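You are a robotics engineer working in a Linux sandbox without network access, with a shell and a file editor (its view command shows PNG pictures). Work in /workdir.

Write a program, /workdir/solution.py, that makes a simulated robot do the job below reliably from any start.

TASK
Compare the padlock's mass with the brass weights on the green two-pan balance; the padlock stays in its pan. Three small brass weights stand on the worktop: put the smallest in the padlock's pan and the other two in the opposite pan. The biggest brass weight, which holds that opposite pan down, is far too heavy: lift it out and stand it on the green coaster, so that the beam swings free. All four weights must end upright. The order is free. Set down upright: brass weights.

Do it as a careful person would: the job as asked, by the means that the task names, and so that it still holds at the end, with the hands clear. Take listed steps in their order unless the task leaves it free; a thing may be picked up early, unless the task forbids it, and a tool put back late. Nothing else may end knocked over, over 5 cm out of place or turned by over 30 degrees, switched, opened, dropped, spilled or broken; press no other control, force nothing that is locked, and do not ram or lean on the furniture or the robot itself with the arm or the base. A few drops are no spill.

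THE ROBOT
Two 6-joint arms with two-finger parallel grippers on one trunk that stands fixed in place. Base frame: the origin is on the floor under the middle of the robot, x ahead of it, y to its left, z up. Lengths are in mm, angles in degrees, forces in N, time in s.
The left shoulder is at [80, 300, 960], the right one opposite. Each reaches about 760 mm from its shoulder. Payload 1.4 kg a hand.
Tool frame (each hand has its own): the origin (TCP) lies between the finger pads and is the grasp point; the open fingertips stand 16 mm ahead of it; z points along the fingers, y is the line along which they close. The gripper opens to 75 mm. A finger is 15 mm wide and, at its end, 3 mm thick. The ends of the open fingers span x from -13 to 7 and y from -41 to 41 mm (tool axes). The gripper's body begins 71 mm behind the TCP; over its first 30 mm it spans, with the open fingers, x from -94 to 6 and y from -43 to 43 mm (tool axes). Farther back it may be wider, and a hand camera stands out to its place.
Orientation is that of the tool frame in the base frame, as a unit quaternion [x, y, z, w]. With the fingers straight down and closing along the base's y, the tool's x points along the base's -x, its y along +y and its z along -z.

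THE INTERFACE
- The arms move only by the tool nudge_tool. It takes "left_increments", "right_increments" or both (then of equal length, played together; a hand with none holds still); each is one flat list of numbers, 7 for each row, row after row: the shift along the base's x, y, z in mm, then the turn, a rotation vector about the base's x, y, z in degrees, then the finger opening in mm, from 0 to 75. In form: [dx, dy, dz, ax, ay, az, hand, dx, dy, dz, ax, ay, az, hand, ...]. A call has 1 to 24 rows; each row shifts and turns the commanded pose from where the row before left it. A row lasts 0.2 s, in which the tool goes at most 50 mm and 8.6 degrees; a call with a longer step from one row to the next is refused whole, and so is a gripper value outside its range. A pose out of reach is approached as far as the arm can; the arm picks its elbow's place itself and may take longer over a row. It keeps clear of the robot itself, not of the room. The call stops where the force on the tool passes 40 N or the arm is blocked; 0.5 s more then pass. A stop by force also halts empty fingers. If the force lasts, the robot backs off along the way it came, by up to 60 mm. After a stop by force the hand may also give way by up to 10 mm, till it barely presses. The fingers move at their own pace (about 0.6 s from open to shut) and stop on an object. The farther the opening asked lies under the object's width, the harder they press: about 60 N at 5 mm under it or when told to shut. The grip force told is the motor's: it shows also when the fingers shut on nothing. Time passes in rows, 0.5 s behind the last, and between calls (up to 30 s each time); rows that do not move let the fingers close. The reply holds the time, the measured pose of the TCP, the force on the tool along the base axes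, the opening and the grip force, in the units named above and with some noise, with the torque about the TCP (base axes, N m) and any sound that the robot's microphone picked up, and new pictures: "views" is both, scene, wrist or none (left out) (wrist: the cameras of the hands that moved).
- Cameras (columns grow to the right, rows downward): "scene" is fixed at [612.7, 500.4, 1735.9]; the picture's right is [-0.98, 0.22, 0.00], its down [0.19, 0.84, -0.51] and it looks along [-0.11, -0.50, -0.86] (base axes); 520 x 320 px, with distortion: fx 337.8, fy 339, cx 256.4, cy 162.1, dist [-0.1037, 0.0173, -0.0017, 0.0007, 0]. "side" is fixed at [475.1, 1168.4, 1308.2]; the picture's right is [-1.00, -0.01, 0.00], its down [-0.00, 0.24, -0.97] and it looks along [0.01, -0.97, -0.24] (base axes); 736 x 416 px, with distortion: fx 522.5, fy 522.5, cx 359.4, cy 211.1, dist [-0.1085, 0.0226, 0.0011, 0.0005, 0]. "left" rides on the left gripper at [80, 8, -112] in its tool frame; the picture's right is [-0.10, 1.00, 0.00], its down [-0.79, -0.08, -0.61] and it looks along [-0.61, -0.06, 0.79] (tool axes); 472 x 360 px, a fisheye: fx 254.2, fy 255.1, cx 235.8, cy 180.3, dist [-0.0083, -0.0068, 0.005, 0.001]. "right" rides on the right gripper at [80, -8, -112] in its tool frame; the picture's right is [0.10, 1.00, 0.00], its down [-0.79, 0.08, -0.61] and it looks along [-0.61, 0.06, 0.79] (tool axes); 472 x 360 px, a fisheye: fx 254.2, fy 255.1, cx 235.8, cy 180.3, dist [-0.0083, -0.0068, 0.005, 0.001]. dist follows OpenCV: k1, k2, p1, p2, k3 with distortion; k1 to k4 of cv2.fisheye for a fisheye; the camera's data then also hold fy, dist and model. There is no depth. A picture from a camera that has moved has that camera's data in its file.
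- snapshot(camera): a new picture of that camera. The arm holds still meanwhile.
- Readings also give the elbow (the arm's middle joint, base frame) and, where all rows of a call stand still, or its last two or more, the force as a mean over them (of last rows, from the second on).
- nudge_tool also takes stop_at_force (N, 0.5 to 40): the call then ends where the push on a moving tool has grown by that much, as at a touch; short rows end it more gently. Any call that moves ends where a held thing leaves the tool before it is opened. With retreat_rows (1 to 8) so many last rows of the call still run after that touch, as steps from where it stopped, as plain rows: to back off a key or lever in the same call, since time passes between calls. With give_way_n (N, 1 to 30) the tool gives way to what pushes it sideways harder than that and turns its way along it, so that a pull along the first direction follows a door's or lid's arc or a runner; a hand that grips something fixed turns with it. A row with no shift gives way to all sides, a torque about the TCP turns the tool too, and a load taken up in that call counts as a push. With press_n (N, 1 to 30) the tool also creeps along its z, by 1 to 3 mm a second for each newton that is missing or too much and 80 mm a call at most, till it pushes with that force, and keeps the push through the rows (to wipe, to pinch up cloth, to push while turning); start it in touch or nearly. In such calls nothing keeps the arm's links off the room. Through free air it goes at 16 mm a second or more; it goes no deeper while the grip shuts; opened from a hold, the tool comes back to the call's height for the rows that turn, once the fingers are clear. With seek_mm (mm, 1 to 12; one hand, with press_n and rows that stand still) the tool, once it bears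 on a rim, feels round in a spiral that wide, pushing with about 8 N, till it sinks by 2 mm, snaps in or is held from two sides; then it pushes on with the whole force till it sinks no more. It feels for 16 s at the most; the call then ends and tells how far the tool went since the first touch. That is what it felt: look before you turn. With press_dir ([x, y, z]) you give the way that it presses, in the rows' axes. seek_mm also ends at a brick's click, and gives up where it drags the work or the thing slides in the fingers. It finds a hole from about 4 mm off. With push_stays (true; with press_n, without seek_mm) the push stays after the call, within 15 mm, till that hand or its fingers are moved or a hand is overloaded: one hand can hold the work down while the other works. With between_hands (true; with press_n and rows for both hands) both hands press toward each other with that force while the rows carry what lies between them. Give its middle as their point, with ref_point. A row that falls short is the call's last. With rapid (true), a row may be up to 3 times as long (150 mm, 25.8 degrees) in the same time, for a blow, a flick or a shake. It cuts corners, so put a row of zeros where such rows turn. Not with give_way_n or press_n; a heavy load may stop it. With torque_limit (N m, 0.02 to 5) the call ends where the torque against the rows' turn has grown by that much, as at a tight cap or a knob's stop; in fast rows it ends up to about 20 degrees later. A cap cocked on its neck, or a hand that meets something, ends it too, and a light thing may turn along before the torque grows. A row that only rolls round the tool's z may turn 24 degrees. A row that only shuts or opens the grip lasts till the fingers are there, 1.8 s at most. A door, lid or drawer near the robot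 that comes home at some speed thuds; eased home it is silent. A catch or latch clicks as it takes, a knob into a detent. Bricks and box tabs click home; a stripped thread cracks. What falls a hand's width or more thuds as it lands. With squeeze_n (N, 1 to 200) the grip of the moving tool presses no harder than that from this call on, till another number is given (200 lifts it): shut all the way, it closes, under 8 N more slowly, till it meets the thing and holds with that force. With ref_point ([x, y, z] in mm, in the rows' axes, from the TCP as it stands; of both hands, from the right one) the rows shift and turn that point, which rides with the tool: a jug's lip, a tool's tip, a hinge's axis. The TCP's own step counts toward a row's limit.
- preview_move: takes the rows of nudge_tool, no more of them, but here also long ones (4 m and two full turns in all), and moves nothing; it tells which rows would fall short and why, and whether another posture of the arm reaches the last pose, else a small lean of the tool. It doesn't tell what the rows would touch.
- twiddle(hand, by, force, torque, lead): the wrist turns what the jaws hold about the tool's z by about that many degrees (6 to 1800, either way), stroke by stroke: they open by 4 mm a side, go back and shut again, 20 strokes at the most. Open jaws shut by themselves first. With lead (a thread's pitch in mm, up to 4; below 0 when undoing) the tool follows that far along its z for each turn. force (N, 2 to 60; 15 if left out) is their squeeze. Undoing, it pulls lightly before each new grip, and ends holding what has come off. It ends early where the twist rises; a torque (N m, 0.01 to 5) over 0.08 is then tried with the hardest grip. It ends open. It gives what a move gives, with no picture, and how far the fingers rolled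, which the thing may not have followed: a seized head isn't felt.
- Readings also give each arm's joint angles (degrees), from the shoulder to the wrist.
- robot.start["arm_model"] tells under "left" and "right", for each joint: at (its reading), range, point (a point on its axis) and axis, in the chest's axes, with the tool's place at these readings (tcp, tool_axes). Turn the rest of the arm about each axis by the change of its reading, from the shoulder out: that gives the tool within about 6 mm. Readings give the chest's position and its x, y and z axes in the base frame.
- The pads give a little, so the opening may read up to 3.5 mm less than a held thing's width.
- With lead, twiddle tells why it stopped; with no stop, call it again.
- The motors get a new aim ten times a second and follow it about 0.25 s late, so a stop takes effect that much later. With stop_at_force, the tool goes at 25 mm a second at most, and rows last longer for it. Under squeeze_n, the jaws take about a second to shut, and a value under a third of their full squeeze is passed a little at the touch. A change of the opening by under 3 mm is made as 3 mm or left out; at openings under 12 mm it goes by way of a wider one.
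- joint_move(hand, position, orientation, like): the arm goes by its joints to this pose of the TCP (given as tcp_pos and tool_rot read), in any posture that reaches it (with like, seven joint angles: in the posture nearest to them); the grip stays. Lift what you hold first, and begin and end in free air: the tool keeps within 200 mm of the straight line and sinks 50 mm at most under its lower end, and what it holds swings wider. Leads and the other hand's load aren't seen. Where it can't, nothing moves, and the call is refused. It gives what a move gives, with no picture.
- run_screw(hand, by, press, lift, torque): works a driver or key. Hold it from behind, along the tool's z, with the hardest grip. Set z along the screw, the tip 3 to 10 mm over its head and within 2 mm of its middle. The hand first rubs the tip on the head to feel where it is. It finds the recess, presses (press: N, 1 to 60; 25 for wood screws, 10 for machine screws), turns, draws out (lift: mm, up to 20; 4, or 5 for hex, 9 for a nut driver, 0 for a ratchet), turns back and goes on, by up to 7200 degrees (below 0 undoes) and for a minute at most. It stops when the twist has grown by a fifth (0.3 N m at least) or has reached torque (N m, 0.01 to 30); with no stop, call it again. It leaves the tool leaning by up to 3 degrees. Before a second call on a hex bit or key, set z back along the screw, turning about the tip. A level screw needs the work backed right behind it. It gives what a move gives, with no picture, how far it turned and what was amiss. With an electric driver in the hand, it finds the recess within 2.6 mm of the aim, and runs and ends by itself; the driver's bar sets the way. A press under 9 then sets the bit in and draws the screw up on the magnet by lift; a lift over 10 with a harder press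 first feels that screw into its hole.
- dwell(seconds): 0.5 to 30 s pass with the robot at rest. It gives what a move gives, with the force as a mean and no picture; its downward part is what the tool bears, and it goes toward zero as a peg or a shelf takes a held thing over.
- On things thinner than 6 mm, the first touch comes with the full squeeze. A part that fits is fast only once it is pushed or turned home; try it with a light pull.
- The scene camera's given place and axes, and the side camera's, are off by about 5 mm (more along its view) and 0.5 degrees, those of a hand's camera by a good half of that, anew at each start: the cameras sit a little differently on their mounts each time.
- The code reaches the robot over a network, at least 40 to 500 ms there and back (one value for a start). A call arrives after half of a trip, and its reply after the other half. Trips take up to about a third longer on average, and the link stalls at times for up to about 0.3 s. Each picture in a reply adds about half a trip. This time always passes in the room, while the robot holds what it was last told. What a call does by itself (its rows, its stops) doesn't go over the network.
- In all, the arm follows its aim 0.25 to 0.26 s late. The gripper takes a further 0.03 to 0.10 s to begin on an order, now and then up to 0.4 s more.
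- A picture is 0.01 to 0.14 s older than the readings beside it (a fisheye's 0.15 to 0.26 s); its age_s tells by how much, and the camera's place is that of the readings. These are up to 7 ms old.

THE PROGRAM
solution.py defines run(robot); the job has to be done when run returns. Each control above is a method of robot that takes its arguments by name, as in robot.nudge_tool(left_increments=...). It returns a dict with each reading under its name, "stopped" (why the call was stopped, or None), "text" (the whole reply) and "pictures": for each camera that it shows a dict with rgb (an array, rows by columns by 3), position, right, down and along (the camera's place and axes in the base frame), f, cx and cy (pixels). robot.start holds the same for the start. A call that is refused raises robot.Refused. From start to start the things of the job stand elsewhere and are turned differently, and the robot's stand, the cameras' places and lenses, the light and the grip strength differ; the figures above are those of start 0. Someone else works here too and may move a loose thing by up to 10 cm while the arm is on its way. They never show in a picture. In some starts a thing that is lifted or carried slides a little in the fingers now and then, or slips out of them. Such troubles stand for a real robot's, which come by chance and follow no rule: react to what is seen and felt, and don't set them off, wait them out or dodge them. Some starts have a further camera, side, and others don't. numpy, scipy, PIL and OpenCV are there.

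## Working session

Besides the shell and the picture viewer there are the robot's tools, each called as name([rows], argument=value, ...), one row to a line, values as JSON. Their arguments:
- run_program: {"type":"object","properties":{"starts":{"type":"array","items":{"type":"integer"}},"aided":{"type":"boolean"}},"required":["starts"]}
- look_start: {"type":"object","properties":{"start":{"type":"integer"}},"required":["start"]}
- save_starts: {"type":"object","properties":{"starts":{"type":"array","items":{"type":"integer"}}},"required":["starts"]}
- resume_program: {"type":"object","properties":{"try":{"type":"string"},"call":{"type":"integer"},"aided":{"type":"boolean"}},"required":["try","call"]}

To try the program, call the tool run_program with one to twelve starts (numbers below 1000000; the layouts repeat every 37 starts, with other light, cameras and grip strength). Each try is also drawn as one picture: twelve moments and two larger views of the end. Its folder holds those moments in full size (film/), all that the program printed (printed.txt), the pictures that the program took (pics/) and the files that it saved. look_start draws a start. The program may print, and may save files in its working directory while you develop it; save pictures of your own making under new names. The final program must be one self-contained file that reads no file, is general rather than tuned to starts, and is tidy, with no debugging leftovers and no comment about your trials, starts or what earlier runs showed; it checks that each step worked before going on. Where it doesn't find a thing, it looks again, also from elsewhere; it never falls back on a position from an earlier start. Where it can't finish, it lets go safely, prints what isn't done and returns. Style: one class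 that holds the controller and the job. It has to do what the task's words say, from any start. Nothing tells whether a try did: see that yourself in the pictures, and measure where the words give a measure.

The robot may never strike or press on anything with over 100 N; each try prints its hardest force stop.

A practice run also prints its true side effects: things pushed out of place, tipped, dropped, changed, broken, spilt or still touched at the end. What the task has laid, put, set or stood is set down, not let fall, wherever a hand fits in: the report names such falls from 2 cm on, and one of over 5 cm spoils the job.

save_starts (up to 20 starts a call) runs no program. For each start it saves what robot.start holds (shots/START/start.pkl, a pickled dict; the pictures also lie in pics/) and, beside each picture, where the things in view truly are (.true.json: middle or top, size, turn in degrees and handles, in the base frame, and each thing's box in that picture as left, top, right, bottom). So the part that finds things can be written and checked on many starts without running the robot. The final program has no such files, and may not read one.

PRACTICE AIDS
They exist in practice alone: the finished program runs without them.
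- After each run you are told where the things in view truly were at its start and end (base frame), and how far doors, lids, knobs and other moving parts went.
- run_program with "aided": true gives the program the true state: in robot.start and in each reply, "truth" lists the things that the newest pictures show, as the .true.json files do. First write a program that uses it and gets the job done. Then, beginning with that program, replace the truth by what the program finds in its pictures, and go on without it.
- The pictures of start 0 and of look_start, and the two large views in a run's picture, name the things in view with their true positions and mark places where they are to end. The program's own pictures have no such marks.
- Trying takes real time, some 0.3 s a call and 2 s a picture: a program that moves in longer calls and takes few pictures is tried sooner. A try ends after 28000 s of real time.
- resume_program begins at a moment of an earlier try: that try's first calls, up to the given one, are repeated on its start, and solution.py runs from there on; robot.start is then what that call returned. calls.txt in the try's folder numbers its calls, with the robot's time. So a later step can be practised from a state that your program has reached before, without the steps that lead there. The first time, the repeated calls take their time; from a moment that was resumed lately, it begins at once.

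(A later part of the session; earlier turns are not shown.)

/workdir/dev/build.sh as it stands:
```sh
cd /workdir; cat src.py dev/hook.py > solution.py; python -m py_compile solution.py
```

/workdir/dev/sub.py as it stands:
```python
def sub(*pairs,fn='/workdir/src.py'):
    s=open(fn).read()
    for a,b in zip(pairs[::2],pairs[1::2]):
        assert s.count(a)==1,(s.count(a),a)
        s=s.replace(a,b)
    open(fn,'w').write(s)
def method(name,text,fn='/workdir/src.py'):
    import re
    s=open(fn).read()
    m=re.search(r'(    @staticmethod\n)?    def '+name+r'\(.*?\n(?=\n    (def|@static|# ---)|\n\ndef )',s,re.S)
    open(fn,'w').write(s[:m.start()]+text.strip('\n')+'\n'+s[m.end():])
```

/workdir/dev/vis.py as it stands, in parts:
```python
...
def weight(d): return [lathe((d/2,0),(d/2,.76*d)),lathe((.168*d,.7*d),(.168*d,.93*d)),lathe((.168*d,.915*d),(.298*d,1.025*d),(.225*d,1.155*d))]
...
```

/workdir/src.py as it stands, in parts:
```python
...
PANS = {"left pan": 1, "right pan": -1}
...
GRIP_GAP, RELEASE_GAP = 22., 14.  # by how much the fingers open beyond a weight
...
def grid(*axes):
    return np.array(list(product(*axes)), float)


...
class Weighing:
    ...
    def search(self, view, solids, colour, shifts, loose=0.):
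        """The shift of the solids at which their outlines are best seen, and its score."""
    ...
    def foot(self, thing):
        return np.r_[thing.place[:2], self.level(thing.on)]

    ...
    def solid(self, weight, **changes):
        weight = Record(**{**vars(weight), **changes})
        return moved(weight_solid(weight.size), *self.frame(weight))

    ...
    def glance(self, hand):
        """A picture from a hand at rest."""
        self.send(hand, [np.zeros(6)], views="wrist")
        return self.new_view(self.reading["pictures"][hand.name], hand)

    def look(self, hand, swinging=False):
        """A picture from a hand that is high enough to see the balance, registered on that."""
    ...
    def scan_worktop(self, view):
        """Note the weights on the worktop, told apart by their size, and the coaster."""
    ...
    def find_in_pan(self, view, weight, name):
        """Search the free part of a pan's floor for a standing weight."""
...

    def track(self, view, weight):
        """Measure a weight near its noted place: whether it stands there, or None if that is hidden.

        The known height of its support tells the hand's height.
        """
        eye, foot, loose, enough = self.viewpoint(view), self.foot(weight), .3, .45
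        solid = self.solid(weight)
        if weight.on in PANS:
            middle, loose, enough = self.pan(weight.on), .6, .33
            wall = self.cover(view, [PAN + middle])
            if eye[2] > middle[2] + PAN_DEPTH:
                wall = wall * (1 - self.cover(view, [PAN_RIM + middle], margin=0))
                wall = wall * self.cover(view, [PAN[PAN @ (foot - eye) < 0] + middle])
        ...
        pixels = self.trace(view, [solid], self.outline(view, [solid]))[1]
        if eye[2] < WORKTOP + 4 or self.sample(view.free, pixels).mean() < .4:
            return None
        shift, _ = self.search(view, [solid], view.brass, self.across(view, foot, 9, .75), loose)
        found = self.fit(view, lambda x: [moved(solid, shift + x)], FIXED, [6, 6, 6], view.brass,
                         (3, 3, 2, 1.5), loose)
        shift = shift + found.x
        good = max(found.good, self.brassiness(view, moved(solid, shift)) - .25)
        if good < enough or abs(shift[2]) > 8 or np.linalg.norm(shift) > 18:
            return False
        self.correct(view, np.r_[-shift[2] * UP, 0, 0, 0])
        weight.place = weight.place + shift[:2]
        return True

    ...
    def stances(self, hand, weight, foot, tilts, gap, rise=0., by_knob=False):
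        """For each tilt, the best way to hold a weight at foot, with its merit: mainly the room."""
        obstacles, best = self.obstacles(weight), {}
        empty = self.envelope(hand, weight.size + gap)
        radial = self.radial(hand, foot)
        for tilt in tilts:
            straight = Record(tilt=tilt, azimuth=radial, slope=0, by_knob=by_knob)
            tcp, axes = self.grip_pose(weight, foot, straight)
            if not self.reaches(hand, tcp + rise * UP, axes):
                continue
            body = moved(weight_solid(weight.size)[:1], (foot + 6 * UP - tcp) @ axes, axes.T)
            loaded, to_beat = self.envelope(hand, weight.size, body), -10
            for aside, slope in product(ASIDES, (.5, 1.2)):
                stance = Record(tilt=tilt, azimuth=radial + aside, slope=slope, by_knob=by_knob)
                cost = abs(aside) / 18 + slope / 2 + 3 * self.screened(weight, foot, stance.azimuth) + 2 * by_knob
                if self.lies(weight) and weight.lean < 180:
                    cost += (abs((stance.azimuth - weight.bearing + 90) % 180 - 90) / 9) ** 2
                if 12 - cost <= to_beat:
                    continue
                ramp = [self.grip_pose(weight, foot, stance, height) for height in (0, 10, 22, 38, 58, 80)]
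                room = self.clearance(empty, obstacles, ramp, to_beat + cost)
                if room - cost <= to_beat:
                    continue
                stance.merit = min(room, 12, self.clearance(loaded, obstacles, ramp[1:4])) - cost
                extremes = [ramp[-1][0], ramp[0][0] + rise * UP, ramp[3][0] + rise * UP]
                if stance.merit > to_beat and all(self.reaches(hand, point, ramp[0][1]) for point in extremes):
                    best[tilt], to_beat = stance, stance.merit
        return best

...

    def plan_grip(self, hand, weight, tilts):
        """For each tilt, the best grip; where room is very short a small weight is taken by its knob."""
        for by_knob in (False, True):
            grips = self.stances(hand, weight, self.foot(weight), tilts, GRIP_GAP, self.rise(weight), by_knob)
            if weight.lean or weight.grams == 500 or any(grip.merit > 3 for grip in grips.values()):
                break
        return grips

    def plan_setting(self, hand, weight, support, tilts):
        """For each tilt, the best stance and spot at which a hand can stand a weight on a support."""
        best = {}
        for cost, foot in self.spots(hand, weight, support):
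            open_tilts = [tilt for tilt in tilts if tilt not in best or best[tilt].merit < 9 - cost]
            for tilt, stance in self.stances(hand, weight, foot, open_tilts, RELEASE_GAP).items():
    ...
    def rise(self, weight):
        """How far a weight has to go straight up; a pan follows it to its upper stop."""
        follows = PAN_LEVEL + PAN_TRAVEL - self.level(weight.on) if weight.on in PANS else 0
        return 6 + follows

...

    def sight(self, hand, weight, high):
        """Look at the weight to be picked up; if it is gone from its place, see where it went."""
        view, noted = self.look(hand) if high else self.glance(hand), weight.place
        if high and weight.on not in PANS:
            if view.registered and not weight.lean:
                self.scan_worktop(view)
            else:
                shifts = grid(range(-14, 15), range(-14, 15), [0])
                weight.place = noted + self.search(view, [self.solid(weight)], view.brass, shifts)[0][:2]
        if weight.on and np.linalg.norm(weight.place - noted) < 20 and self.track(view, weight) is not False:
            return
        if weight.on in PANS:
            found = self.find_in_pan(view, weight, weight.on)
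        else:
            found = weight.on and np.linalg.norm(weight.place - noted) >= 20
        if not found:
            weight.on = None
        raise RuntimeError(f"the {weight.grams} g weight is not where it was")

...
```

View /workdir/dev/m.png

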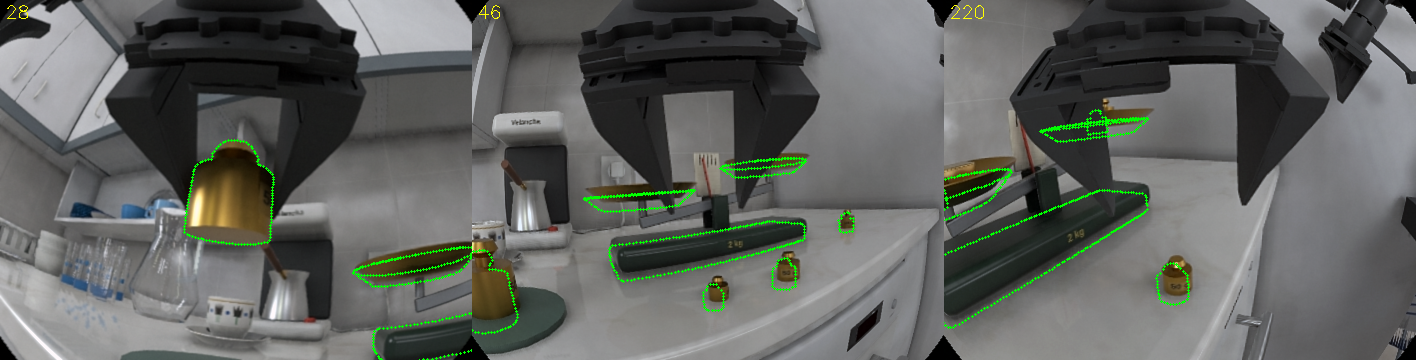

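```bash
cd /workdir && cat > /tmp/e5.py <<'EOF'
import sys; sys.path.insert(0,'/workdir/dev')
from sub import *
sub('''stance.azimuth) + 2 * by_knob''','''stance.azimuth) + by_knob''')
method('plan_grip','''
    def plan_grip(self, hand, weight, tilts):
        """For each tilt, the best grip; where room is very short a small weight may be taken by its knob."""
        best = -np.inf, {}
        for by_knob in (False, True):
            grips = self.stances(hand, weight, self.foot(weight), tilts, GRIP_GAP, self.rise(weight), by_knob)
            merit = max((grip.merit for grip in grips.values()), default=-np.inf)
            if merit > best[0]:
                best = merit, grips
            if merit > 3 or weight.lean or weight.grams == 500:
                break
        return best[1]
''')
sub('''    def track(self, view, weight):''','''    def track(self, view, weight, slack=8.):''',
'''        The known height of its support tells the hand's height.
''','''        The known height of its support tells the hand's height, which may be off by slack.
''',
'''abs(shift[2]) > 8 or np.linalg.norm(shift) > 18:''','''abs(shift[2]) > slack or np.linalg.norm(shift) > slack + 10:''')
method('sight','''
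    def sight(self, hand, weight, high):
        """Look at the weight to be picked up; if it is gone from its place, see where it went."""
        view, noted = self.look(hand) if high else self.glance(hand), weight.place
        unsure = high and (weight.lean or not view.registered)
        if unsure:
            shifts = grid(range(-14, 15), range(-14, 15), [0])
            weight.place = noted + self.search(view, [self.solid(weight)], view.brass, shifts)[0][:2]
        elif high and weight.on not in PANS:
            self.scan_worktop(view)
        shifted = weight.on and np.linalg.norm(weight.place - noted) >= 20
        if weight.on and not shifted and self.track(view, weight, 15 if unsure else 8) is not False:
            return
        if not (self.find_in_pan(view, weight, weight.on) if weight.on in PANS else shifted):
            weight.on = None
        raise RuntimeError(f"the {weight.grams} g weight is not where it was")
''')
sub('''        unsure = high and (weight.lean or not view.registered)
''','''        unsure = high and weight.on not in PANS and (weight.lean or not view.registered)
''')
EOF
python3 /tmp/e5.py && python3 dev/off4.py 24 36 && sh dev/build.sh
```

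```text
24 |500r t72 m10>c t72 m11 |20l t56 m12>l t56 m9 |100r t56 m12>r t60 m9 |50r t56 m3K>r t56 m10 8s
36 |500r t64 m11>c t64 m12 |20r t52 m3>l t64 m5 |100r t52 m9>r t56 m9 |50r t56 m12>r t56 m11 9s
```

run_program(starts=[135,172,70,53,209,184,100,101], aided=true)

```text
start 135: the program crashed; ended at 32 s after 15 calls; force stops 0; side effects: none; picture: runs/028_start135/film.png
truly, at the start (base frame, mm): 20 g brass weight middle [534.0, 121.0, 909.0], turned -66.0 degrees; left balance pan top [680.0, 99.0, 1012.0], turned -90.0 degrees; 100 g brass weight middle [527.0, -108.0, 915.0], turned 8.0 degrees; right balance pan top [680.0, -99.0, 980.0], turned -90.0 degrees; 50 g brass weight middle [661.0, -170.0, 912.0], turned 70.0 degrees; 500 g brass weight middle [700.0, -99.0, 1006.0], turned 0.0 degrees; green coaster middle [544.0, 248.0, 902.0], turned -107.0 degrees; dishwasher start button middle [508.0, -212.0, 783.0], slid to -0.0 (shut 0.0, open 2.0); dishwasher power button middle [508.0, 126.0, 783.0], slid to -0.0 (shut 0.0, open 2.0); dishwasher program dial middle [499.0, 67.0, 789.0], turned to -0.0 degrees (shut 0.0, open 240.0); black patterned coffee saucer middle [713.0, 310.0, 908.0], turned 0.0 degrees; black patterned coffee cup middle [720.0, 313.0, 931.0], turned 19.0 degrees; right balance pan middle [680.0, -99.0, 982.0], turned to -9.0 degrees (shut -12.0, open 12.0); left balance pan middle [680.0, 99.0, 1013.0], turned to -9.0 degrees (shut -12.0, open 12.0); padlock middle [695.0, 96.0, 1019.0], turned 0.0 degrees; two-pan balance middle [680.0, 0.0, 967.0], turned -90.0 degrees
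truly, at the end (base frame, mm): 20 g brass weight middle [534.0, 121.0, 909.0], turned -66.0 degrees; left balance pan top [680.0, 99.0, 1012.0], turned -90.0 degrees; 100 g brass weight middle [527.0, -108.0, 915.0], turned 8.0 degrees; right balance pan top [680.0, -99.0, 980.0], turned -90.0 degrees; 50 g brass weight middle [661.0, -170.0, 912.0], turned 70.0 degrees; 500 g brass weight middle [700.0, -99.0, 1006.0], turned 0.0 degrees; green coaster middle [544.0, 248.0, 902.0], turned -107.0 degrees; right balance pan middle [680.0, -99.0, 982.0], turned to -9.0 degrees (shut -12.0, open 12.0); balance beam middle [680.0, 0.0, 965.0], turned to 9.0 degrees (shut -9.0, open 9.0); two-pan balance middle [680.0, 0.0, 967.0], turned -90.0 degrees; padlock middle [695.0, 96.0, 1019.0], turned 0.0 degrees; left balance pan middle [680.0, 99.0, 1013.0], turned to -9.0 degrees (shut -12.0, open 12.0); dishwasher start button middle [508.0, -212.0, 783.0], slid to -0.0 (shut 0.0, open 2.0); black patterned coffee cup middle [720.0, 313.0, 931.0], turned 19.0 degrees; dishwasher program dial middle [499.0, 67.0, 789.0], turned to -0.0 degrees (shut 0.0, open 240.0); black patterned coffee saucer middle [713.0, 310.0, 908.0], turned 0.0 degrees
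truly, parts that move: dishwasher start button slides from 0 (shut) to 2 (open) mm: -0 at the start, -0 to -0 on the way, -0 at the end; dishwasher power button slides from 0 (shut) to 2 (open) mm: -0 at the start, -0 to -0 on the way, -0 at the end; dishwasher program dial turns from 0 (shut) to 240 (open) degrees: -0 at the start, -0 to -0 on the way, -0 at the end; right balance pan turns from -12 (shut) to 12 (open) degrees: -9 at the start, -9 to -9 on the way, -9 at the end; left balance pan turns from -12 (shut) to 12 (open) degrees: -9 at the start, -9 to -9 on the way, -9 at the end; balance beam turns from -9 (shut) to 9 (open) degrees: 9 at the start, 9 to 9 on the way, 9 at the end
Traceback (most recent call last):
  File "solution.py", line 1371, in run
    try: globals().get('experiment', Weighing.run)(Weighing(robot))
         ~~~~~~~~~~~~~~~~~~~~~~~~~~~~~~~~~~~~~~~~~^^^^^^^^^^^^^^^^^
  File "solution.py", line 1292, in run
    if self.attempt(self.carry, weight) and not self.undone():
       ~~~~~~~~~~~~^^^^^^^^^^^^^^^^^^^^
  File "solution.py", line 1264, in attempt
    step(*arguments)
    ~~~~^^^^^^^^^^^^
  File "solution.py", line 1257, in carry
    self.approach(hand, weight, grip)
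    ~~~~~~~~~~~~~^^^^^^^^^^^^^^^^^^^^
  File "solution.py", line 1323, in g
    try: r = f(s, *a, **k)
             ~^^^^^^^^^^^^
  File "solution.py", line 1094, in approach
    self.sight(hand, weight, high=True)
    ~~~~~~~~~~^^^^^^^^^^^^^^^^^^^^^^^^^
  File "solution.py", line 1083, in sight
    if weight.on and not shifted and self.track(view, weight, 15 if unsure else 8) is not False:
                                     ~~~~~~~~~~^^^^^^^^^^^^^^^^^^^^^^^^^^^^^^^^^^^
  File "solution.py", line 1329, in g
    if after: log(name, after(s, r, goods[n:], *a, **k))
                        ~~~~~^^^^^^^^^^^^^^^^^^^^^^^^^^
TypeError: run.<locals>.<lambda>() takes 5 positional arguments but 6 were given

start 172: the program crashed; ended at 37 s after 15 calls; force stops 0; side effects: none; picture: runs/028_start172/film.png
truly, at the start (base frame, mm): 20 g brass weight middle [534.0, 121.0, 909.0], turned -66.0 degrees; left balance pan top [680.0, 99.0, 1012.0], turned -90.0 degrees; 100 g brass weight middle [527.0, -108.0, 915.0], turned 8.0 degrees; right balance pan top [680.0, -99.0, 980.0], turned -90.0 degrees; 50 g brass weight middle [661.0, -170.0, 912.0], turned 70.0 degrees; 500 g brass weight middle [700.0, -99.0, 1006.0], turned 0.0 degrees; green coaster middle [544.0, 248.0, 902.0], turned -107.0 degrees; dishwasher start button middle [508.0, -212.0, 783.0], slid to -0.0 (shut 0.0, open 2.0); dishwasher power button middle [508.0, 126.0, 783.0], slid to -0.0 (shut 0.0, open 2.0); dishwasher program dial middle [499.0, 67.0, 789.0], turned to -0.0 degrees (shut 0.0, open 240.0); black patterned coffee saucer middle [713.0, 310.0, 908.0], turned 0.0 degrees; black patterned coffee cup middle [720.0, 313.0, 931.0], turned 19.0 degrees; right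 balance pan middle [680.0, -99.0, 982.0], turned to -9.0 degrees (shut -12.0, open 12.0); left balance pan middle [680.0, 99.0, 1013.0], turned to -9.0 degrees (shut -12.0, open 12.0); padlock middle [695.0, 96.0, 1019.0], turned 0.0 degrees; two-pan balance middle [680.0, 0.0, 967.0], turned -90.0 degrees
truly, at the end (base frame, mm): 20 g brass weight middle [534.0, 121.0, 909.0], turned -66.0 degrees; left balance pan top [680.0, 99.0, 1012.0], turned -90.0 degrees; 100 g brass weight middle [527.0, -108.0, 915.0], turned 8.0 degrees; right balance pan top [680.0, -99.0, 980.0], turned -90.0 degrees; 50 g brass weight middle [661.0, -170.0, 912.0], turned 70.0 degrees; 500 g brass weight middle [700.0, -99.0, 1006.0], turned 0.0 degrees; green coaster middle [544.0, 248.0, 902.0], turned -107.0 degrees; right balance pan middle [680.0, -99.0, 982.0], turned to -9.0 degrees (shut -12.0, open 12.0); balance beam middle [680.0, 0.0, 965.0], turned to 9.0 degrees (shut -9.0, open 9.0); two-pan balance middle [680.0, 0.0, 967.0], turned -90.0 degrees; padlock middle [695.0, 96.0, 1019.0], turned 0.0 degrees; left balance pan middle [680.0, 99.0, 1013.0], turned to -9.0 degrees (shut -12.0, open 12.0); dishwasher start button middle [508.0, -212.0, 783.0], slid to -0.0 (shut 0.0, open 2.0); black patterned coffee cup middle [720.0, 313.0, 931.0], turned 19.0 degrees; black patterned coffee saucer middle [713.0, 310.0, 908.0], turned 0.0 degrees; dishwasher program dial middle [499.0, 67.0, 789.0], turned to -0.0 degrees (shut 0.0, open 240.0)
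truly, parts that move: dishwasher start button slides from 0 (shut) to 2 (open) mm: -0 at the start, -0 to -0 on the way, -0 at the end; dishwasher power button slides from 0 (shut) to 2 (open) mm: -0 at the start, -0 to -0 on the way, -0 at the end; dishwasher program dial turns from 0 (shut) to 240 (open) degrees: -0 at the start, -0 to -0 on the way, -0 at the end; right balance pan turns from -12 (shut) to 12 (open) degrees: -9 at the start, -9 to -9 on the way, -9 at the end; left balance pan turns from -12 (shut) to 12 (open) degrees: -9 at the start, -9 to -9 on the way, -9 at the end; balance beam turns from -9 (shut) to 9 (open) degrees: 9 at the start, 9 to 9 on the way, 9 at the end
Traceback (most recent call last):
  File "solution.py", line 1371, in run
    try: globals().get('experiment', Weighing.run)(Weighing(robot))
         ~~~~~~~~~~~~~~~~~~~~~~~~~~~~~~~~~~~~~~~~~^^^^^^^^^^^^^^^^^
  File "solution.py", line 1292, in run
    if self.attempt(self.carry, weight) and not self.undone():
       ~~~~~~~~~~~~^^^^^^^^^^^^^^^^^^^^
  File "solution.py", line 1264, in attempt
    step(*arguments)
    ~~~~^^^^^^^^^^^^
  File "solution.py", line 1257, in carry
    self.approach(hand, weight, grip)
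    ~~~~~~~~~~~~~^^^^^^^^^^^^^^^^^^^^
  File "solution.py", line 1323, in g
    try: r = f(s, *a, **k)
             ~^^^^^^^^^^^^
  File "solution.py", line 1094, in approach
    self.sight(hand, weight, high=True)
    ~~~~~~~~~~^^^^^^^^^^^^^^^^^^^^^^^^^
  File "solution.py", line 1083, in sight
    if weight.on and not shifted and self.track(view, weight, 15 if unsure else 8) is not False:
                                     ~~~~~~~~~~^^^^^^^^^^^^^^^^^^^^^^^^^^^^^^^^^^^
  File "solution.py", line 1329, in g
    if after: log(name, after(s, r, goods[n:], *a, **k))
                        ~~~~~^^^^^^^^^^^^^^^^^^^^^^^^^^
TypeError: run.<locals>.<lambda>() takes 5 positional arguments but 6 were given

start 70: the program crashed; ended at 34 s after 15 calls; force stops 0; side effects: none; picture: runs/028_start70/film.png
truly, at the start (base frame, mm): 20 g brass weight middle [540.0, 79.0, 909.0], turned -39.0 degrees; left balance pan top [680.0, 99.0, 1012.0], turned -90.0 degrees; 100 g brass weight middle [616.0, -224.0, 915.0], turned -135.0 degrees; right balance pan top [680.0, -99.0, 980.0], turned -90.0 degrees; 50 g brass weight middle [534.0, 11.0, 912.0], turned -129.0 degrees; 500 g brass weight middle [700.0, -99.0, 1006.0], turned 0.0 degrees; green coaster middle [561.0, 247.0, 902.0], turned -19.0 degrees; dishwasher start button middle [508.0, -212.0, 783.0], slid to -0.0 (shut 0.0, open 2.0); dishwasher power button middle [508.0, 126.0, 783.0], slid to -0.0 (shut 0.0, open 2.0); dishwasher program dial middle [499.0, 67.0, 789.0], turned to 0.0 degrees (shut 0.0, open 240.0); black patterned coffee saucer middle [713.0, 310.0, 908.0], turned 0.0 degrees; black patterned coffee cup middle [720.0, 313.0, 931.0], turned 19.0 degrees; right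 balance pan middle [680.0, -99.0, 982.0], turned to -9.0 degrees (shut -12.0, open 12.0); left balance pan middle [680.0, 99.0, 1013.0], turned to -9.0 degrees (shut -12.0, open 12.0); padlock middle [695.0, 96.0, 1019.0], turned 0.0 degrees; two-pan balance middle [680.0, 0.0, 967.0], turned -90.0 degrees
truly, at the end (base frame, mm): 20 g brass weight middle [540.0, 79.0, 909.0], turned -39.0 degrees; left balance pan top [680.0, 99.0, 1012.0], turned -90.0 degrees; 100 g brass weight middle [616.0, -224.0, 915.0], turned -135.0 degrees; right balance pan top [680.0, -99.0, 980.0], turned -90.0 degrees; 50 g brass weight middle [534.0, 11.0, 912.0], turned -129.0 degrees; 500 g brass weight middle [700.0, -99.0, 1006.0], turned 0.0 degrees; green coaster middle [561.0, 247.0, 902.0], turned -19.0 degrees; right balance pan middle [680.0, -99.0, 982.0], turned to -9.0 degrees (shut -12.0, open 12.0); balance beam middle [680.0, 0.0, 965.0], turned to 9.0 degrees (shut -9.0, open 9.0); two-pan balance middle [680.0, 0.0, 967.0], turned -90.0 degrees; padlock middle [695.0, 96.0, 1019.0], turned 0.0 degrees; left balance pan middle [680.0, 99.0, 1013.0], turned to -9.0 degrees (shut -12.0, open 12.0); dishwasher start button middle [508.0, -212.0, 783.0], slid to -0.0 (shut 0.0, open 2.0); black patterned coffee cup middle [720.0, 313.0, 931.0], turned 19.0 degrees; black patterned coffee saucer middle [713.0, 310.0, 908.0], turned 0.0 degrees; dishwasher power button middle [508.0, 126.0, 783.0], slid to -0.0 (shut 0.0, open 2.0)
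truly, parts that move: dishwasher start button slides from 0 (shut) to 2 (open) mm: -0 at the start, -0 to -0 on the way, -0 at the end; dishwasher power button slides from 0 (shut) to 2 (open) mm: -0 at the start, -0 to -0 on the way, -0 at the end; dishwasher program dial turns from 0 (shut) to 240 (open) degrees: 0 at the start, 0 to 0 on the way, 0 at the end; right balance pan turns from -12 (shut) to 12 (open) degrees: -9 at the start, -9 to -9 on the way, -9 at the end; left balance pan turns from -12 (shut) to 12 (open) degrees: -9 at the start, -9 to -9 on the way, -9 at the end; balance beam turns from -9 (shut) to 9 (open) degrees: 9 at the start, 9 to 9 on the way, 9 at the end
Traceback (most recent call last):
  File "solution.py", line 1371, in run
    try: globals().get('experiment', Weighing.run)(Weighing(robot))
         ~~~~~~~~~~~~~~~~~~~~~~~~~~~~~~~~~~~~~~~~~^^^^^^^^^^^^^^^^^
  File "solution.py", line 1292, in run
    if self.attempt(self.carry, weight) and not self.undone():
       ~~~~~~~~~~~~^^^^^^^^^^^^^^^^^^^^
  File "solution.py", line 1264, in attempt
    step(*arguments)
    ~~~~^^^^^^^^^^^^
  File "solution.py", line 1257, in carry
    self.approach(hand, weight, grip)
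    ~~~~~~~~~~~~~^^^^^^^^^^^^^^^^^^^^
  File "solution.py", line 1323, in g
    try: r = f(s, *a, **k)
             ~^^^^^^^^^^^^
  File "solution.py", line 1094, in approach
    self.sight(hand, weight, high=True)
    ~~~~~~~~~~^^^^^^^^^^^^^^^^^^^^^^^^^
  File "solution.py", line 1083, in sight
    if weight.on and not shifted and self.track(view, weight, 15 if unsure else 8) is not False:
                                     ~~~~~~~~~~^^^^^^^^^^^^^^^^^^^^^^^^^^^^^^^^^^^
  File "solution.py", line 1329, in g
    if after: log(name, after(s, r, goods[n:], *a, **k))
                        ~~~~~^^^^^^^^^^^^^^^^^^^^^^^^^^
TypeError: run.<locals>.<lambda>() takes 5 positional arguments but 6 were given

start 53: the program crashed; ended at 34 s after 15 calls; force stops 0; side effects: none; picture: runs/028_start53/film.png
truly, at the start (base frame, mm): 20 g brass weight middle [505.0, -61.0, 909.0], turned 13.0 degrees; left balance pan top [680.0, 49.0, 1012.0], turned -90.0 degrees; 100 g brass weight middle [571.0, -275.0, 915.0], turned -180.0 degrees; right balance pan top [680.0, -149.0, 980.0], turned -90.0 degrees; 50 g brass weight middle [586.0, -79.0, 912.0], turned 3.0 degrees; 500 g brass weight middle [700.0, -149.0, 1006.0], turned 0.0 degrees; green coaster middle [539.0, 202.0, 902.0], turned -88.0 degrees; dishwasher start button middle [508.0, -262.0, 783.0], slid to -0.0 (shut 0.0, open 2.0); dishwasher power button middle [508.0, 76.0, 783.0], slid to -0.0 (shut 0.0, open 2.0); dishwasher program dial middle [499.0, 17.0, 789.0], turned to -0.0 degrees (shut 0.0, open 240.0); black patterned coffee saucer middle [713.0, 260.0, 908.0], turned 0.0 degrees; black patterned coffee cup middle [720.0, 263.0, 931.0], turned 19.0 degrees; right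 balance pan middle [680.0, -149.0, 982.0], turned to -9.0 degrees (shut -12.0, open 12.0); two-pan balance middle [680.0, -50.0, 967.0], turned -90.0 degrees; balance beam middle [680.0, -50.0, 965.0], turned to 9.0 degrees (shut -9.0, open 9.0); corner drawer middle [717.0, 492.0, 765.0], slid to 0.0 (shut 0.0, open 379.0)
truly, at the end (base frame, mm): 20 g brass weight middle [505.0, -61.0, 909.0], turned 13.0 degrees; left balance pan top [680.0, 49.0, 1012.0], turned -90.0 degrees; 100 g brass weight middle [571.0, -275.0, 915.0], turned -180.0 degrees; right balance pan top [680.0, -149.0, 980.0], turned -90.0 degrees; 50 g brass weight middle [586.0, -79.0, 912.0], turned 3.0 degrees; 500 g brass weight middle [700.0, -149.0, 1006.0], turned 0.0 degrees; green coaster middle [539.0, 202.0, 902.0], turned -88.0 degrees; right balance pan middle [680.0, -149.0, 982.0], turned to -9.0 degrees (shut -12.0, open 12.0); balance beam middle [680.0, -50.0, 965.0], turned to 9.0 degrees (shut -9.0, open 9.0); two-pan balance middle [680.0, -50.0, 967.0], turned -90.0 degrees; padlock middle [695.0, 46.0, 1019.0], turned 0.0 degrees; left balance pan middle [680.0, 49.0, 1013.0], turned to -9.0 degrees (shut -12.0, open 12.0); dishwasher start button middle [508.0, -262.0, 783.0], slid to -0.0 (shut 0.0, open 2.0); dishwasher program dial middle [499.0, 17.0, 789.0], turned to -0.0 degrees (shut 0.0, open 240.0); black patterned coffee cup middle [720.0, 263.0, 931.0], turned 19.0 degrees; black patterned coffee saucer middle [713.0, 260.0, 908.0], turned 0.0 degrees
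truly, parts that move: dishwasher start button slides from 0 (shut) to 2 (open) mm: -0 at the start, -0 to -0 on the way, -0 at the end; dishwasher power button slides from 0 (shut) to 2 (open) mm: -0 at the start, -0 to -0 on the way, -0 at the end; dishwasher program dial turns from 0 (shut) to 240 (open) degrees: -0 at the start, -0 to -0 on the way, -0 at the end; right balance pan turns from -12 (shut) to 12 (open) degrees: -9 at the start, -9 to -9 on the way, -9 at the end; balance beam turns from -9 (shut) to 9 (open) degrees: 9 at the start, 9 to 9 on the way, 9 at the end; corner drawer slides from 0 (shut) to 379 (open) mm: 0 at the start, 0 to 0 on the way, 0 at the end; left balance pan turns from -12 (shut) to 12 (open) degrees: -9 at the start, -9 to -9 on the way, -9 at the end
Traceback (most recent call last):
  File "solution.py", line 1371, in run
    try: globals().get('experiment', Weighing.run)(Weighing(robot))
         ~~~~~~~~~~~~~~~~~~~~~~~~~~~~~~~~~~~~~~~~~^^^^^^^^^^^^^^^^^
  File "solution.py", line 1292, in run
    if self.attempt(self.carry, weight) and not self.undone():
       ~~~~~~~~~~~~^^^^^^^^^^^^^^^^^^^^
  File "solution.py", line 1264, in attempt
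    step(*arguments)
    ~~~~^^^^^^^^^^^^
  File "solution.py", line 1257, in carry
    self.approach(hand, weight, grip)
    ~~~~~~~~~~~~~^^^^^^^^^^^^^^^^^^^^
  File "solution.py", line 1323, in g
    try: r = f(s, *a, **k)
             ~^^^^^^^^^^^^
  File "solution.py", line 1094, in approach
    self.sight(hand, weight, high=True)
    ~~~~~~~~~~^^^^^^^^^^^^^^^^^^^^^^^^^
  File "solution.py", line 1083, in sight
    if weight.on and not shifted and self.track(view, weight, 15 if unsure else 8) is not False:
                                     ~~~~~~~~~~^^^^^^^^^^^^^^^^^^^^^^^^^^^^^^^^^^^
  File "solution.py", line 1329, in g
    if after: log(name, after(s, r, goods[n:], *a, **k))
                        ~~~~~^^^^^^^^^^^^^^^^^^^^^^^^^^
TypeError: run.<locals>.<lambda>() takes 5 positional arguments but 6 were given

start 209: the program crashed; ended at 35 s after 15 calls; force stops 0; side effects: none; picture: runs/028_start209/film.png
truly, at the start (base frame, mm): 20 g brass weight middle [534.0, 121.0, 909.0], turned -66.0 degrees; left balance pan top [680.0, 99.0, 1012.0], turned -90.0 degrees; 100 g brass weight middle [527.0, -108.0, 915.0], turned 8.0 degrees; right balance pan top [680.0, -99.0, 980.0], turned -90.0 degrees; 50 g brass weight middle [661.0, -170.0, 912.0], turned 70.0 degrees; 500 g brass weight middle [700.0, -99.0, 1006.0], turned 0.0 degrees; green coaster middle [544.0, 248.0, 902.0], turned -107.0 degrees; dishwasher start button middle [508.0, -212.0, 783.0], slid to -0.0 (shut 0.0, open 2.0); dishwasher power button middle [508.0, 126.0, 783.0], slid to -0.0 (shut 0.0, open 2.0); dishwasher program dial middle [499.0, 67.0, 789.0], turned to -0.0 degrees (shut 0.0, open 240.0); black patterned coffee saucer middle [713.0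, 310.0, 908.0], turned 0.0 degrees; black patterned coffee cup middle [720.0, 313.0, 931.0], turned 19.0 degrees; right balance pan middle [680.0, -99.0, 982.0], turned to -9.0 degrees (shut -12.0, open 12.0); left balance pan middle [680.0, 99.0, 1013.0], turned to -9.0 degrees (shut -12.0, open 12.0); padlock middle [695.0, 96.0, 1019.0], turned 0.0 degrees; two-pan balance middle [680.0, 0.0, 967.0], turned -90.0 degrees
truly, at the end (base frame, mm): 20 g brass weight middle [534.0, 121.0, 909.0], turned -66.0 degrees; left balance pan top [680.0, 99.0, 1012.0], turned -90.0 degrees; 100 g brass weight middle [527.0, -108.0, 915.0], turned 8.0 degrees; right balance pan top [680.0, -99.0, 980.0], turned -90.0 degrees; 50 g brass weight middle [661.0, -170.0, 912.0], turned 70.0 degrees; 500 g brass weight middle [700.0, -99.0, 1006.0], turned 0.0 degrees; green coaster middle [544.0, 248.0, 902.0], turned -107.0 degrees; right balance pan middle [680.0, -99.0, 982.0], turned to -9.0 degrees (shut -12.0, open 12.0); balance beam middle [680.0, 0.0, 965.0], turned to 9.0 degrees (shut -9.0, open 9.0); two-pan balance middle [680.0, 0.0, 967.0], turned -90.0 degrees; padlock middle [695.0, 96.0, 1019.0], turned 0.0 degrees; left balance pan middle [680.0, 99.0, 1013.0], turned to -9.0 degrees (shut -12.0, open 12.0); dishwasher start button middle [508.0, -212.0, 783.0], slid to -0.0 (shut 0.0, open 2.0); black patterned coffee cup middle [720.0, 313.0, 931.0], turned 19.0 degrees; dishwasher program dial middle [499.0, 67.0, 789.0], turned to -0.0 degrees (shut 0.0, open 240.0); dishwasher power button middle [508.0, 126.0, 783.0], slid to -0.0 (shut 0.0, open 2.0)
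truly, parts that move: dishwasher start button slides from 0 (shut) to 2 (open) mm: -0 at the start, -0 to -0 on the way, -0 at the end; dishwasher power button slides from 0 (shut) to 2 (open) mm: -0 at the start, -0 to -0 on the way, -0 at the end; dishwasher program dial turns from 0 (shut) to 240 (open) degrees: -0 at the start, -0 to -0 on the way, -0 at the end; right balance pan turns from -12 (shut) to 12 (open) degrees: -9 at the start, -9 to -9 on the way, -9 at the end; left balance pan turns from -12 (shut) to 12 (open) degrees: -9 at the start, -9 to -9 on the way, -9 at the end; balance beam turns from -9 (shut) to 9 (open) degrees: 9 at the start, 9 to 9 on the way, 9 at the end
Traceback (most recent call last):
  File "solution.py", line 1371, in run
    try: globals().get('experiment', Weighing.run)(Weighing(robot))
         ~~~~~~~~~~~~~~~~~~~~~~~~~~~~~~~~~~~~~~~~~^^^^^^^^^^^^^^^^^
  File "solution.py", line 1292, in run
    if self.attempt(self.carry, weight) and not self.undone():
       ~~~~~~~~~~~~^^^^^^^^^^^^^^^^^^^^
  File "solution.py", line 1264, in attempt
    step(*arguments)
    ~~~~^^^^^^^^^^^^
  File "solution.py", line 1257, in carry
    self.approach(hand, weight, grip)
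    ~~~~~~~~~~~~~^^^^^^^^^^^^^^^^^^^^
  File "solution.py", line 1323, in g
    try: r = f(s, *a, **k)
             ~^^^^^^^^^^^^
  File "solution.py", line 1094, in approach
    self.sight(hand, weight, high=True)
    ~~~~~~~~~~^^^^^^^^^^^^^^^^^^^^^^^^^
  File "solution.py", line 1083, in sight
    if weight.on and not shifted and self.track(view, weight, 15 if unsure else 8) is not False:
                                     ~~~~~~~~~~^^^^^^^^^^^^^^^^^^^^^^^^^^^^^^^^^^^
  File "solution.py", line 1329, in g
    if after: log(name, after(s, r, goods[n:], *a, **k))
                        ~~~~~^^^^^^^^^^^^^^^^^^^^^^^^^^
TypeError: run.<locals>.<lambda>() takes 5 positional arguments but 6 were given

start 184: the program crashed; ended at 32 s after 15 calls; force stops 0; side effects: none; picture: runs/028_start184/film.png
truly, at the start (base frame, mm): 20 g brass weight middle [612.0, 25.0, 909.0], turned -177.0 degrees; left balance pan top [680.0, 49.0, 1012.0], turned -90.0 degrees; 100 g brass weight middle [598.0, -150.0, 915.0], turned -90.0 degrees; right balance pan top [680.0, -149.0, 980.0], turned -90.0 degrees; 50 g brass weight middle [566.0, -98.0, 912.0], turned -86.0 degrees; 500 g brass weight middle [700.0, -149.0, 1006.0], turned 0.0 degrees; green coaster middle [541.0, 170.0, 902.0], turned -108.0 degrees; dishwasher start button middle [508.0, -262.0, 783.0], slid to -0.0 (shut 0.0, open 2.0); dishwasher power button middle [508.0, 76.0, 783.0], slid to -0.0 (shut 0.0, open 2.0); dishwasher program dial middle [499.0, 17.0, 789.0], turned to 0.0 degrees (shut 0.0, open 240.0); black patterned coffee saucer middle [713.0, 260.0, 908.0], turned 0.0 degrees; black patterned coffee cup middle [720.0, 263.0, 931.0], turned 19.0 degrees; right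 balance pan middle [680.0, -149.0, 982.0], turned to -9.0 degrees (shut -12.0, open 12.0); two-pan balance middle [680.0, -50.0, 967.0], turned -90.0 degrees; balance beam middle [680.0, -50.0, 965.0], turned to 9.0 degrees (shut -9.0, open 9.0); corner drawer middle [717.0, 492.0, 765.0], slid to 0.0 (shut 0.0, open 379.0)
truly, at the end (base frame, mm): 20 g brass weight middle [612.0, 25.0, 909.0], turned -177.0 degrees; left balance pan top [680.0, 49.0, 1012.0], turned -90.0 degrees; 100 g brass weight middle [598.0, -150.0, 915.0], turned -90.0 degrees; right balance pan top [680.0, -149.0, 980.0], turned -90.0 degrees; 50 g brass weight middle [566.0, -98.0, 912.0], turned -86.0 degrees; 500 g brass weight middle [670.0, -154.0, 1006.0], turned 0.0 degrees; green coaster middle [541.0, 170.0, 902.0], turned -108.0 degrees; right balance pan middle [680.0, -149.0, 982.0], turned to -9.0 degrees (shut -12.0, open 12.0); balance beam middle [680.0, -50.0, 965.0], turned to 9.0 degrees (shut -9.0, open 9.0); two-pan balance middle [680.0, -50.0, 967.0], turned -90.0 degrees; padlock middle [695.0, 46.0, 1019.0], turned 0.0 degrees; left balance pan middle [680.0, 49.0, 1013.0], turned to -9.0 degrees (shut -12.0, open 12.0); dishwasher start button middle [508.0, -262.0, 783.0], slid to -0.0 (shut 0.0, open 2.0); dishwasher program dial middle [499.0, 17.0, 789.0], turned to 0.0 degrees (shut 0.0, open 240.0); black patterned coffee cup middle [720.0, 263.0, 931.0], turned 19.0 degrees; black patterned coffee saucer middle [713.0, 260.0, 908.0], turned 0.0 degrees
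truly, parts that move: dishwasher start button slides from 0 (shut) to 2 (open) mm: -0 at the start, -0 to -0 on the way, -0 at the end; dishwasher power button slides from 0 (shut) to 2 (open) mm: -0 at the start, -0 to -0 on the way, -0 at the end; dishwasher program dial turns from 0 (shut) to 240 (open) degrees: 0 at the start, 0 to 0 on the way, 0 at the end; right balance pan turns from -12 (shut) to 12 (open) degrees: -9 at the start, -9 to -9 on the way, -9 at the end; balance beam turns from -9 (shut) to 9 (open) degrees: 9 at the start, 9 to 9 on the way, 9 at the end; corner drawer slides from 0 (shut) to 379 (open) mm: 0 at the start, 0 to 0 on the way, 0 at the end; left balance pan turns from -12 (shut) to 12 (open) degrees: -9 at the start, -9 to -9 on the way, -9 at the end
Traceback (most recent call last):
  File "solution.py", line 1371, in run
    try: globals().get('experiment', Weighing.run)(Weighing(robot))
         ~~~~~~~~~~~~~~~~~~~~~~~~~~~~~~~~~~~~~~~~~^^^^^^^^^^^^^^^^^
  File "solution.py", line 1292, in run
    if self.attempt(self.carry, weight) and not self.undone():
       ~~~~~~~~~~~~^^^^^^^^^^^^^^^^^^^^
  File "solution.py", line 1264, in attempt
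    step(*arguments)
    ~~~~^^^^^^^^^^^^
  File "solution.py", line 1257, in carry
    self.approach(hand, weight, grip)
    ~~~~~~~~~~~~~^^^^^^^^^^^^^^^^^^^^
  File "solution.py", line 1323, in g
    try: r = f(s, *a, **k)
             ~^^^^^^^^^^^^
  File "solution.py", line 1094, in approach
    self.sight(hand, weight, high=True)
    ~~~~~~~~~~^^^^^^^^^^^^^^^^^^^^^^^^^
  File "solution.py", line 1083, in sight
    if weight.on and not shifted and self.track(view, weight, 15 if unsure else 8) is not False:
                                     ~~~~~~~~~~^^^^^^^^^^^^^^^^^^^^^^^^^^^^^^^^^^^
  File "solution.py", line 1329, in g
    if after: log(name, after(s, r, goods[n:], *a, **k))
                        ~~~~~^^^^^^^^^^^^^^^^^^^^^^^^^^
TypeError: run.<locals>.<lambda>() takes 5 positional arguments but 6 were given

start 100: the program crashed; ended at 34 s after 15 calls; force stops 0; side effects: none; picture: runs/028_start100/film.png
truly, at the start (base frame, mm): 20 g brass weight middle [561.0, 33.0, 909.0], turned -143.0 degrees; left balance pan top [680.0, 99.0, 1012.0], turned -90.0 degrees; 100 g brass weight middle [511.0, -183.0, 915.0], turned 18.0 degrees; right balance pan top [680.0, -99.0, 980.0], turned -90.0 degrees; 50 g brass weight middle [560.0, -159.0, 912.0], turned -114.0 degrees; 500 g brass weight middle [700.0, -99.0, 1006.0], turned 0.0 degrees; green coaster middle [554.0, 178.0, 902.0], turned -85.0 degrees; dishwasher start button middle [508.0, -212.0, 783.0], slid to -0.0 (shut 0.0, open 2.0); dishwasher power button middle [508.0, 126.0, 783.0], slid to -0.0 (shut 0.0, open 2.0); dishwasher program dial middle [499.0, 67.0, 789.0], turned to -0.0 degrees (shut 0.0, open 240.0); black patterned coffee saucer middle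 [713.0, 310.0, 908.0], turned 0.0 degrees; black patterned coffee cup middle [720.0, 313.0, 931.0], turned 19.0 degrees; right balance pan middle [680.0, -99.0, 982.0], turned to -9.0 degrees (shut -12.0, open 12.0); left balance pan middle [680.0, 99.0, 1013.0], turned to -9.0 degrees (shut -12.0, open 12.0); padlock middle [695.0, 96.0, 1019.0], turned 0.0 degrees; two-pan balance middle [680.0, 0.0, 967.0], turned -90.0 degrees
truly, at the end (base frame, mm): 20 g brass weight middle [561.0, 33.0, 909.0], turned -143.0 degrees; left balance pan top [680.0, 99.0, 1012.0], turned -90.0 degrees; 100 g brass weight middle [511.0, -183.0, 915.0], turned 18.0 degrees; right balance pan top [680.0, -99.0, 980.0], turned -90.0 degrees; 50 g brass weight middle [560.0, -159.0, 912.0], turned -114.0 degrees; 500 g brass weight middle [700.0, -99.0, 1006.0], turned 0.0 degrees; green coaster middle [554.0, 178.0, 902.0], turned -85.0 degrees; right balance pan middle [680.0, -99.0, 982.0], turned to -9.0 degrees (shut -12.0, open 12.0); balance beam middle [680.0, 0.0, 965.0], turned to 9.0 degrees (shut -9.0, open 9.0); two-pan balance middle [680.0, 0.0, 967.0], turned -90.0 degrees; padlock middle [695.0, 96.0, 1019.0], turned 0.0 degrees; left balance pan middle [680.0, 99.0, 1013.0], turned to -9.0 degrees (shut -12.0, open 12.0); dishwasher start button middle [508.0, -212.0, 783.0], slid to -0.0 (shut 0.0, open 2.0); black patterned coffee cup middle [720.0, 313.0, 931.0], turned 19.0 degrees; black patterned coffee saucer middle [713.0, 310.0, 908.0], turned 0.0 degrees; dishwasher power button middle [508.0, 126.0, 783.0], slid to -0.0 (shut 0.0, open 2.0)
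truly, parts that move: dishwasher start button slides from 0 (shut) to 2 (open) mm: -0 at the start, -0 to -0 on the way, -0 at the end; dishwasher power button slides from 0 (shut) to 2 (open) mm: -0 at the start, -0 to -0 on the way, -0 at the end; dishwasher program dial turns from 0 (shut) to 240 (open) degrees: -0 at the start, -0 to -0 on the way, -0 at the end; right balance pan turns from -12 (shut) to 12 (open) degrees: -9 at the start, -9 to -9 on the way, -9 at the end; left balance pan turns from -12 (shut) to 12 (open) degrees: -9 at the start, -9 to -9 on the way, -9 at the end; balance beam turns from -9 (shut) to 9 (open) degrees: 9 at the start, 9 to 9 on the way, 9 at the end
Traceback (most recent call last):
  File "solution.py", line 1371, in run
    try: globals().get('experiment', Weighing.run)(Weighing(robot))
         ~~~~~~~~~~~~~~~~~~~~~~~~~~~~~~~~~~~~~~~~~^^^^^^^^^^^^^^^^^
  File "solution.py", line 1292, in run
    if self.attempt(self.carry, weight) and not self.undone():
       ~~~~~~~~~~~~^^^^^^^^^^^^^^^^^^^^
  File "solution.py", line 1264, in attempt
    step(*arguments)
    ~~~~^^^^^^^^^^^^
  File "solution.py", line 1257, in carry
    self.approach(hand, weight, grip)
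    ~~~~~~~~~~~~~^^^^^^^^^^^^^^^^^^^^
  File "solution.py", line 1323, in g
    try: r = f(s, *a, **k)
             ~^^^^^^^^^^^^
  File "solution.py", line 1094, in approach
    self.sight(hand, weight, high=True)
    ~~~~~~~~~~^^^^^^^^^^^^^^^^^^^^^^^^^
  File "solution.py", line 1083, in sight
    if weight.on and not shifted and self.track(view, weight, 15 if unsure else 8) is not False:
                                     ~~~~~~~~~~^^^^^^^^^^^^^^^^^^^^^^^^^^^^^^^^^^^
  File "solution.py", line 1329, in g
    if after: log(name, after(s, r, goods[n:], *a, **k))
                        ~~~~~^^^^^^^^^^^^^^^^^^^^^^^^^^
TypeError: run.<locals>.<lambda>() takes 5 positional arguments but 6 were given

start 101: the program crashed; ended at 34 s after 15 calls; force stops 0; side effects: none; picture: runs/028_start101/film.png
truly, at the start (base frame, mm): 20 g brass weight middle [517.0, 73.0, 909.0], turned 141.0 degrees; left balance pan top [680.0, 49.0, 1012.0], turned -90.0 degrees; 100 g brass weight middle [639.0, -272.0, 915.0], turned -44.0 degrees; right balance pan top [680.0, -149.0, 980.0], turned -90.0 degrees; 50 g brass weight middle [547.0, -124.0, 912.0], turned 48.0 degrees; 500 g brass weight middle [700.0, -149.0, 1006.0], turned 0.0 degrees; green coaster middle [554.0, 194.0, 902.0], turned 146.0 degrees; dishwasher start button middle [508.0, -262.0, 783.0], slid to -0.0 (shut 0.0, open 2.0); dishwasher power button middle [508.0, 76.0, 783.0], slid to -0.0 (shut 0.0, open 2.0); black patterned coffee saucer middle [713.0, 260.0, 908.0], turned 0.0 degrees; dishwasher program dial middle [499.0, 17.0, 789.0], turned to -0.0 degrees (shut 0.0, open 240.0); black patterned coffee cup middle [720.0, 263.0, 931.0], turned 19.0 degrees; right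 balance pan middle [680.0, -149.0, 982.0], turned to -9.0 degrees (shut -12.0, open 12.0); two-pan balance middle [680.0, -50.0, 967.0], turned -90.0 degrees; balance beam middle [680.0, -50.0, 965.0], turned to 9.0 degrees (shut -9.0, open 9.0); corner drawer middle [717.0, 492.0, 765.0], slid to 0.0 (shut 0.0, open 379.0)
truly, at the end (base frame, mm): 20 g brass weight middle [517.0, 73.0, 909.0], turned 141.0 degrees; left balance pan top [680.0, 49.0, 1012.0], turned -90.0 degrees; 100 g brass weight middle [639.0, -272.0, 915.0], turned -44.0 degrees; right balance pan top [680.0, -149.0, 980.0], turned -90.0 degrees; 50 g brass weight middle [547.0, -124.0, 912.0], turned 48.0 degrees; 500 g brass weight middle [700.0, -149.0, 1006.0], turned 0.0 degrees; green coaster middle [554.0, 194.0, 902.0], turned 146.0 degrees; right balance pan middle [680.0, -149.0, 982.0], turned to -9.0 degrees (shut -12.0, open 12.0); balance beam middle [680.0, -50.0, 965.0], turned to 9.0 degrees (shut -9.0, open 9.0); two-pan balance middle [680.0, -50.0, 967.0], turned -90.0 degrees; padlock middle [695.0, 46.0, 1019.0], turned 0.0 degrees; left balance pan middle [680.0, 49.0, 1013.0], turned to -9.0 degrees (shut -12.0, open 12.0); dishwasher start button middle [508.0, -262.0, 783.0], slid to -0.0 (shut 0.0, open 2.0); dishwasher program dial middle [499.0, 17.0, 789.0], turned to -0.0 degrees (shut 0.0, open 240.0); black patterned coffee cup middle [720.0, 263.0, 931.0], turned 19.0 degrees; black patterned coffee saucer middle [713.0, 260.0, 908.0], turned 0.0 degrees
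truly, parts that move: dishwasher start button slides from 0 (shut) to 2 (open) mm: -0 at the start, -0 to -0 on the way, -0 at the end; dishwasher power button slides from 0 (shut) to 2 (open) mm: -0 at the start, -0 to -0 on the way, -0 at the end; dishwasher program dial turns from 0 (shut) to 240 (open) degrees: -0 at the start, -0 to -0 on the way, -0 at the end; right balance pan turns from -12 (shut) to 12 (open) degrees: -9 at the start, -9 to -9 on the way, -9 at the end; balance beam turns from -9 (shut) to 9 (open) degrees: 9 at the start, 9 to 9 on the way, 9 at the end; corner drawer slides from 0 (shut) to 379 (open) mm: 0 at the start, 0 to 0 on the way, 0 at the end; left balance pan turns from -12 (shut) to 12 (open) degrees: -9 at the start, -9 to -9 on the way, -9 at the end
Traceback (most recent call last):
  File "solution.py", line 1371, in run
    try: globals().get('experiment', Weighing.run)(Weighing(robot))
         ~~~~~~~~~~~~~~~~~~~~~~~~~~~~~~~~~~~~~~~~~^^^^^^^^^^^^^^^^^
  File "solution.py", line 1292, in run
    if self.attempt(self.carry, weight) and not self.undone():
       ~~~~~~~~~~~~^^^^^^^^^^^^^^^^^^^^
  File "solution.py", line 1264, in attempt
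    step(*arguments)
    ~~~~^^^^^^^^^^^^
  File "solution.py", line 1257, in carry
    self.approach(hand, weight, grip)
    ~~~~~~~~~~~~~^^^^^^^^^^^^^^^^^^^^
  File "solution.py", line 1323, in g
    try: r = f(s, *a, **k)
             ~^^^^^^^^^^^^
  File "solution.py", line 1094, in approach
    self.sight(hand, weight, high=True)
    ~~~~~~~~~~^^^^^^^^^^^^^^^^^^^^^^^^^
  File "solution.py", line 1083, in sight
    if weight.on and not shifted and self.track(view, weight, 15 if unsure else 8) is not False:
                                     ~~~~~~~~~~^^^^^^^^^^^^^^^^^^^^^^^^^^^^^^^^^^^
  File "solution.py", line 1329, in g
    if after: log(name, after(s, r, goods[n:], *a, **k))
                        ~~~~~^^^^^^^^^^^^^^^^^^^^^^^^^^
TypeError: run.<locals>.<lambda>() takes 5 positional arguments but 6 were given
```

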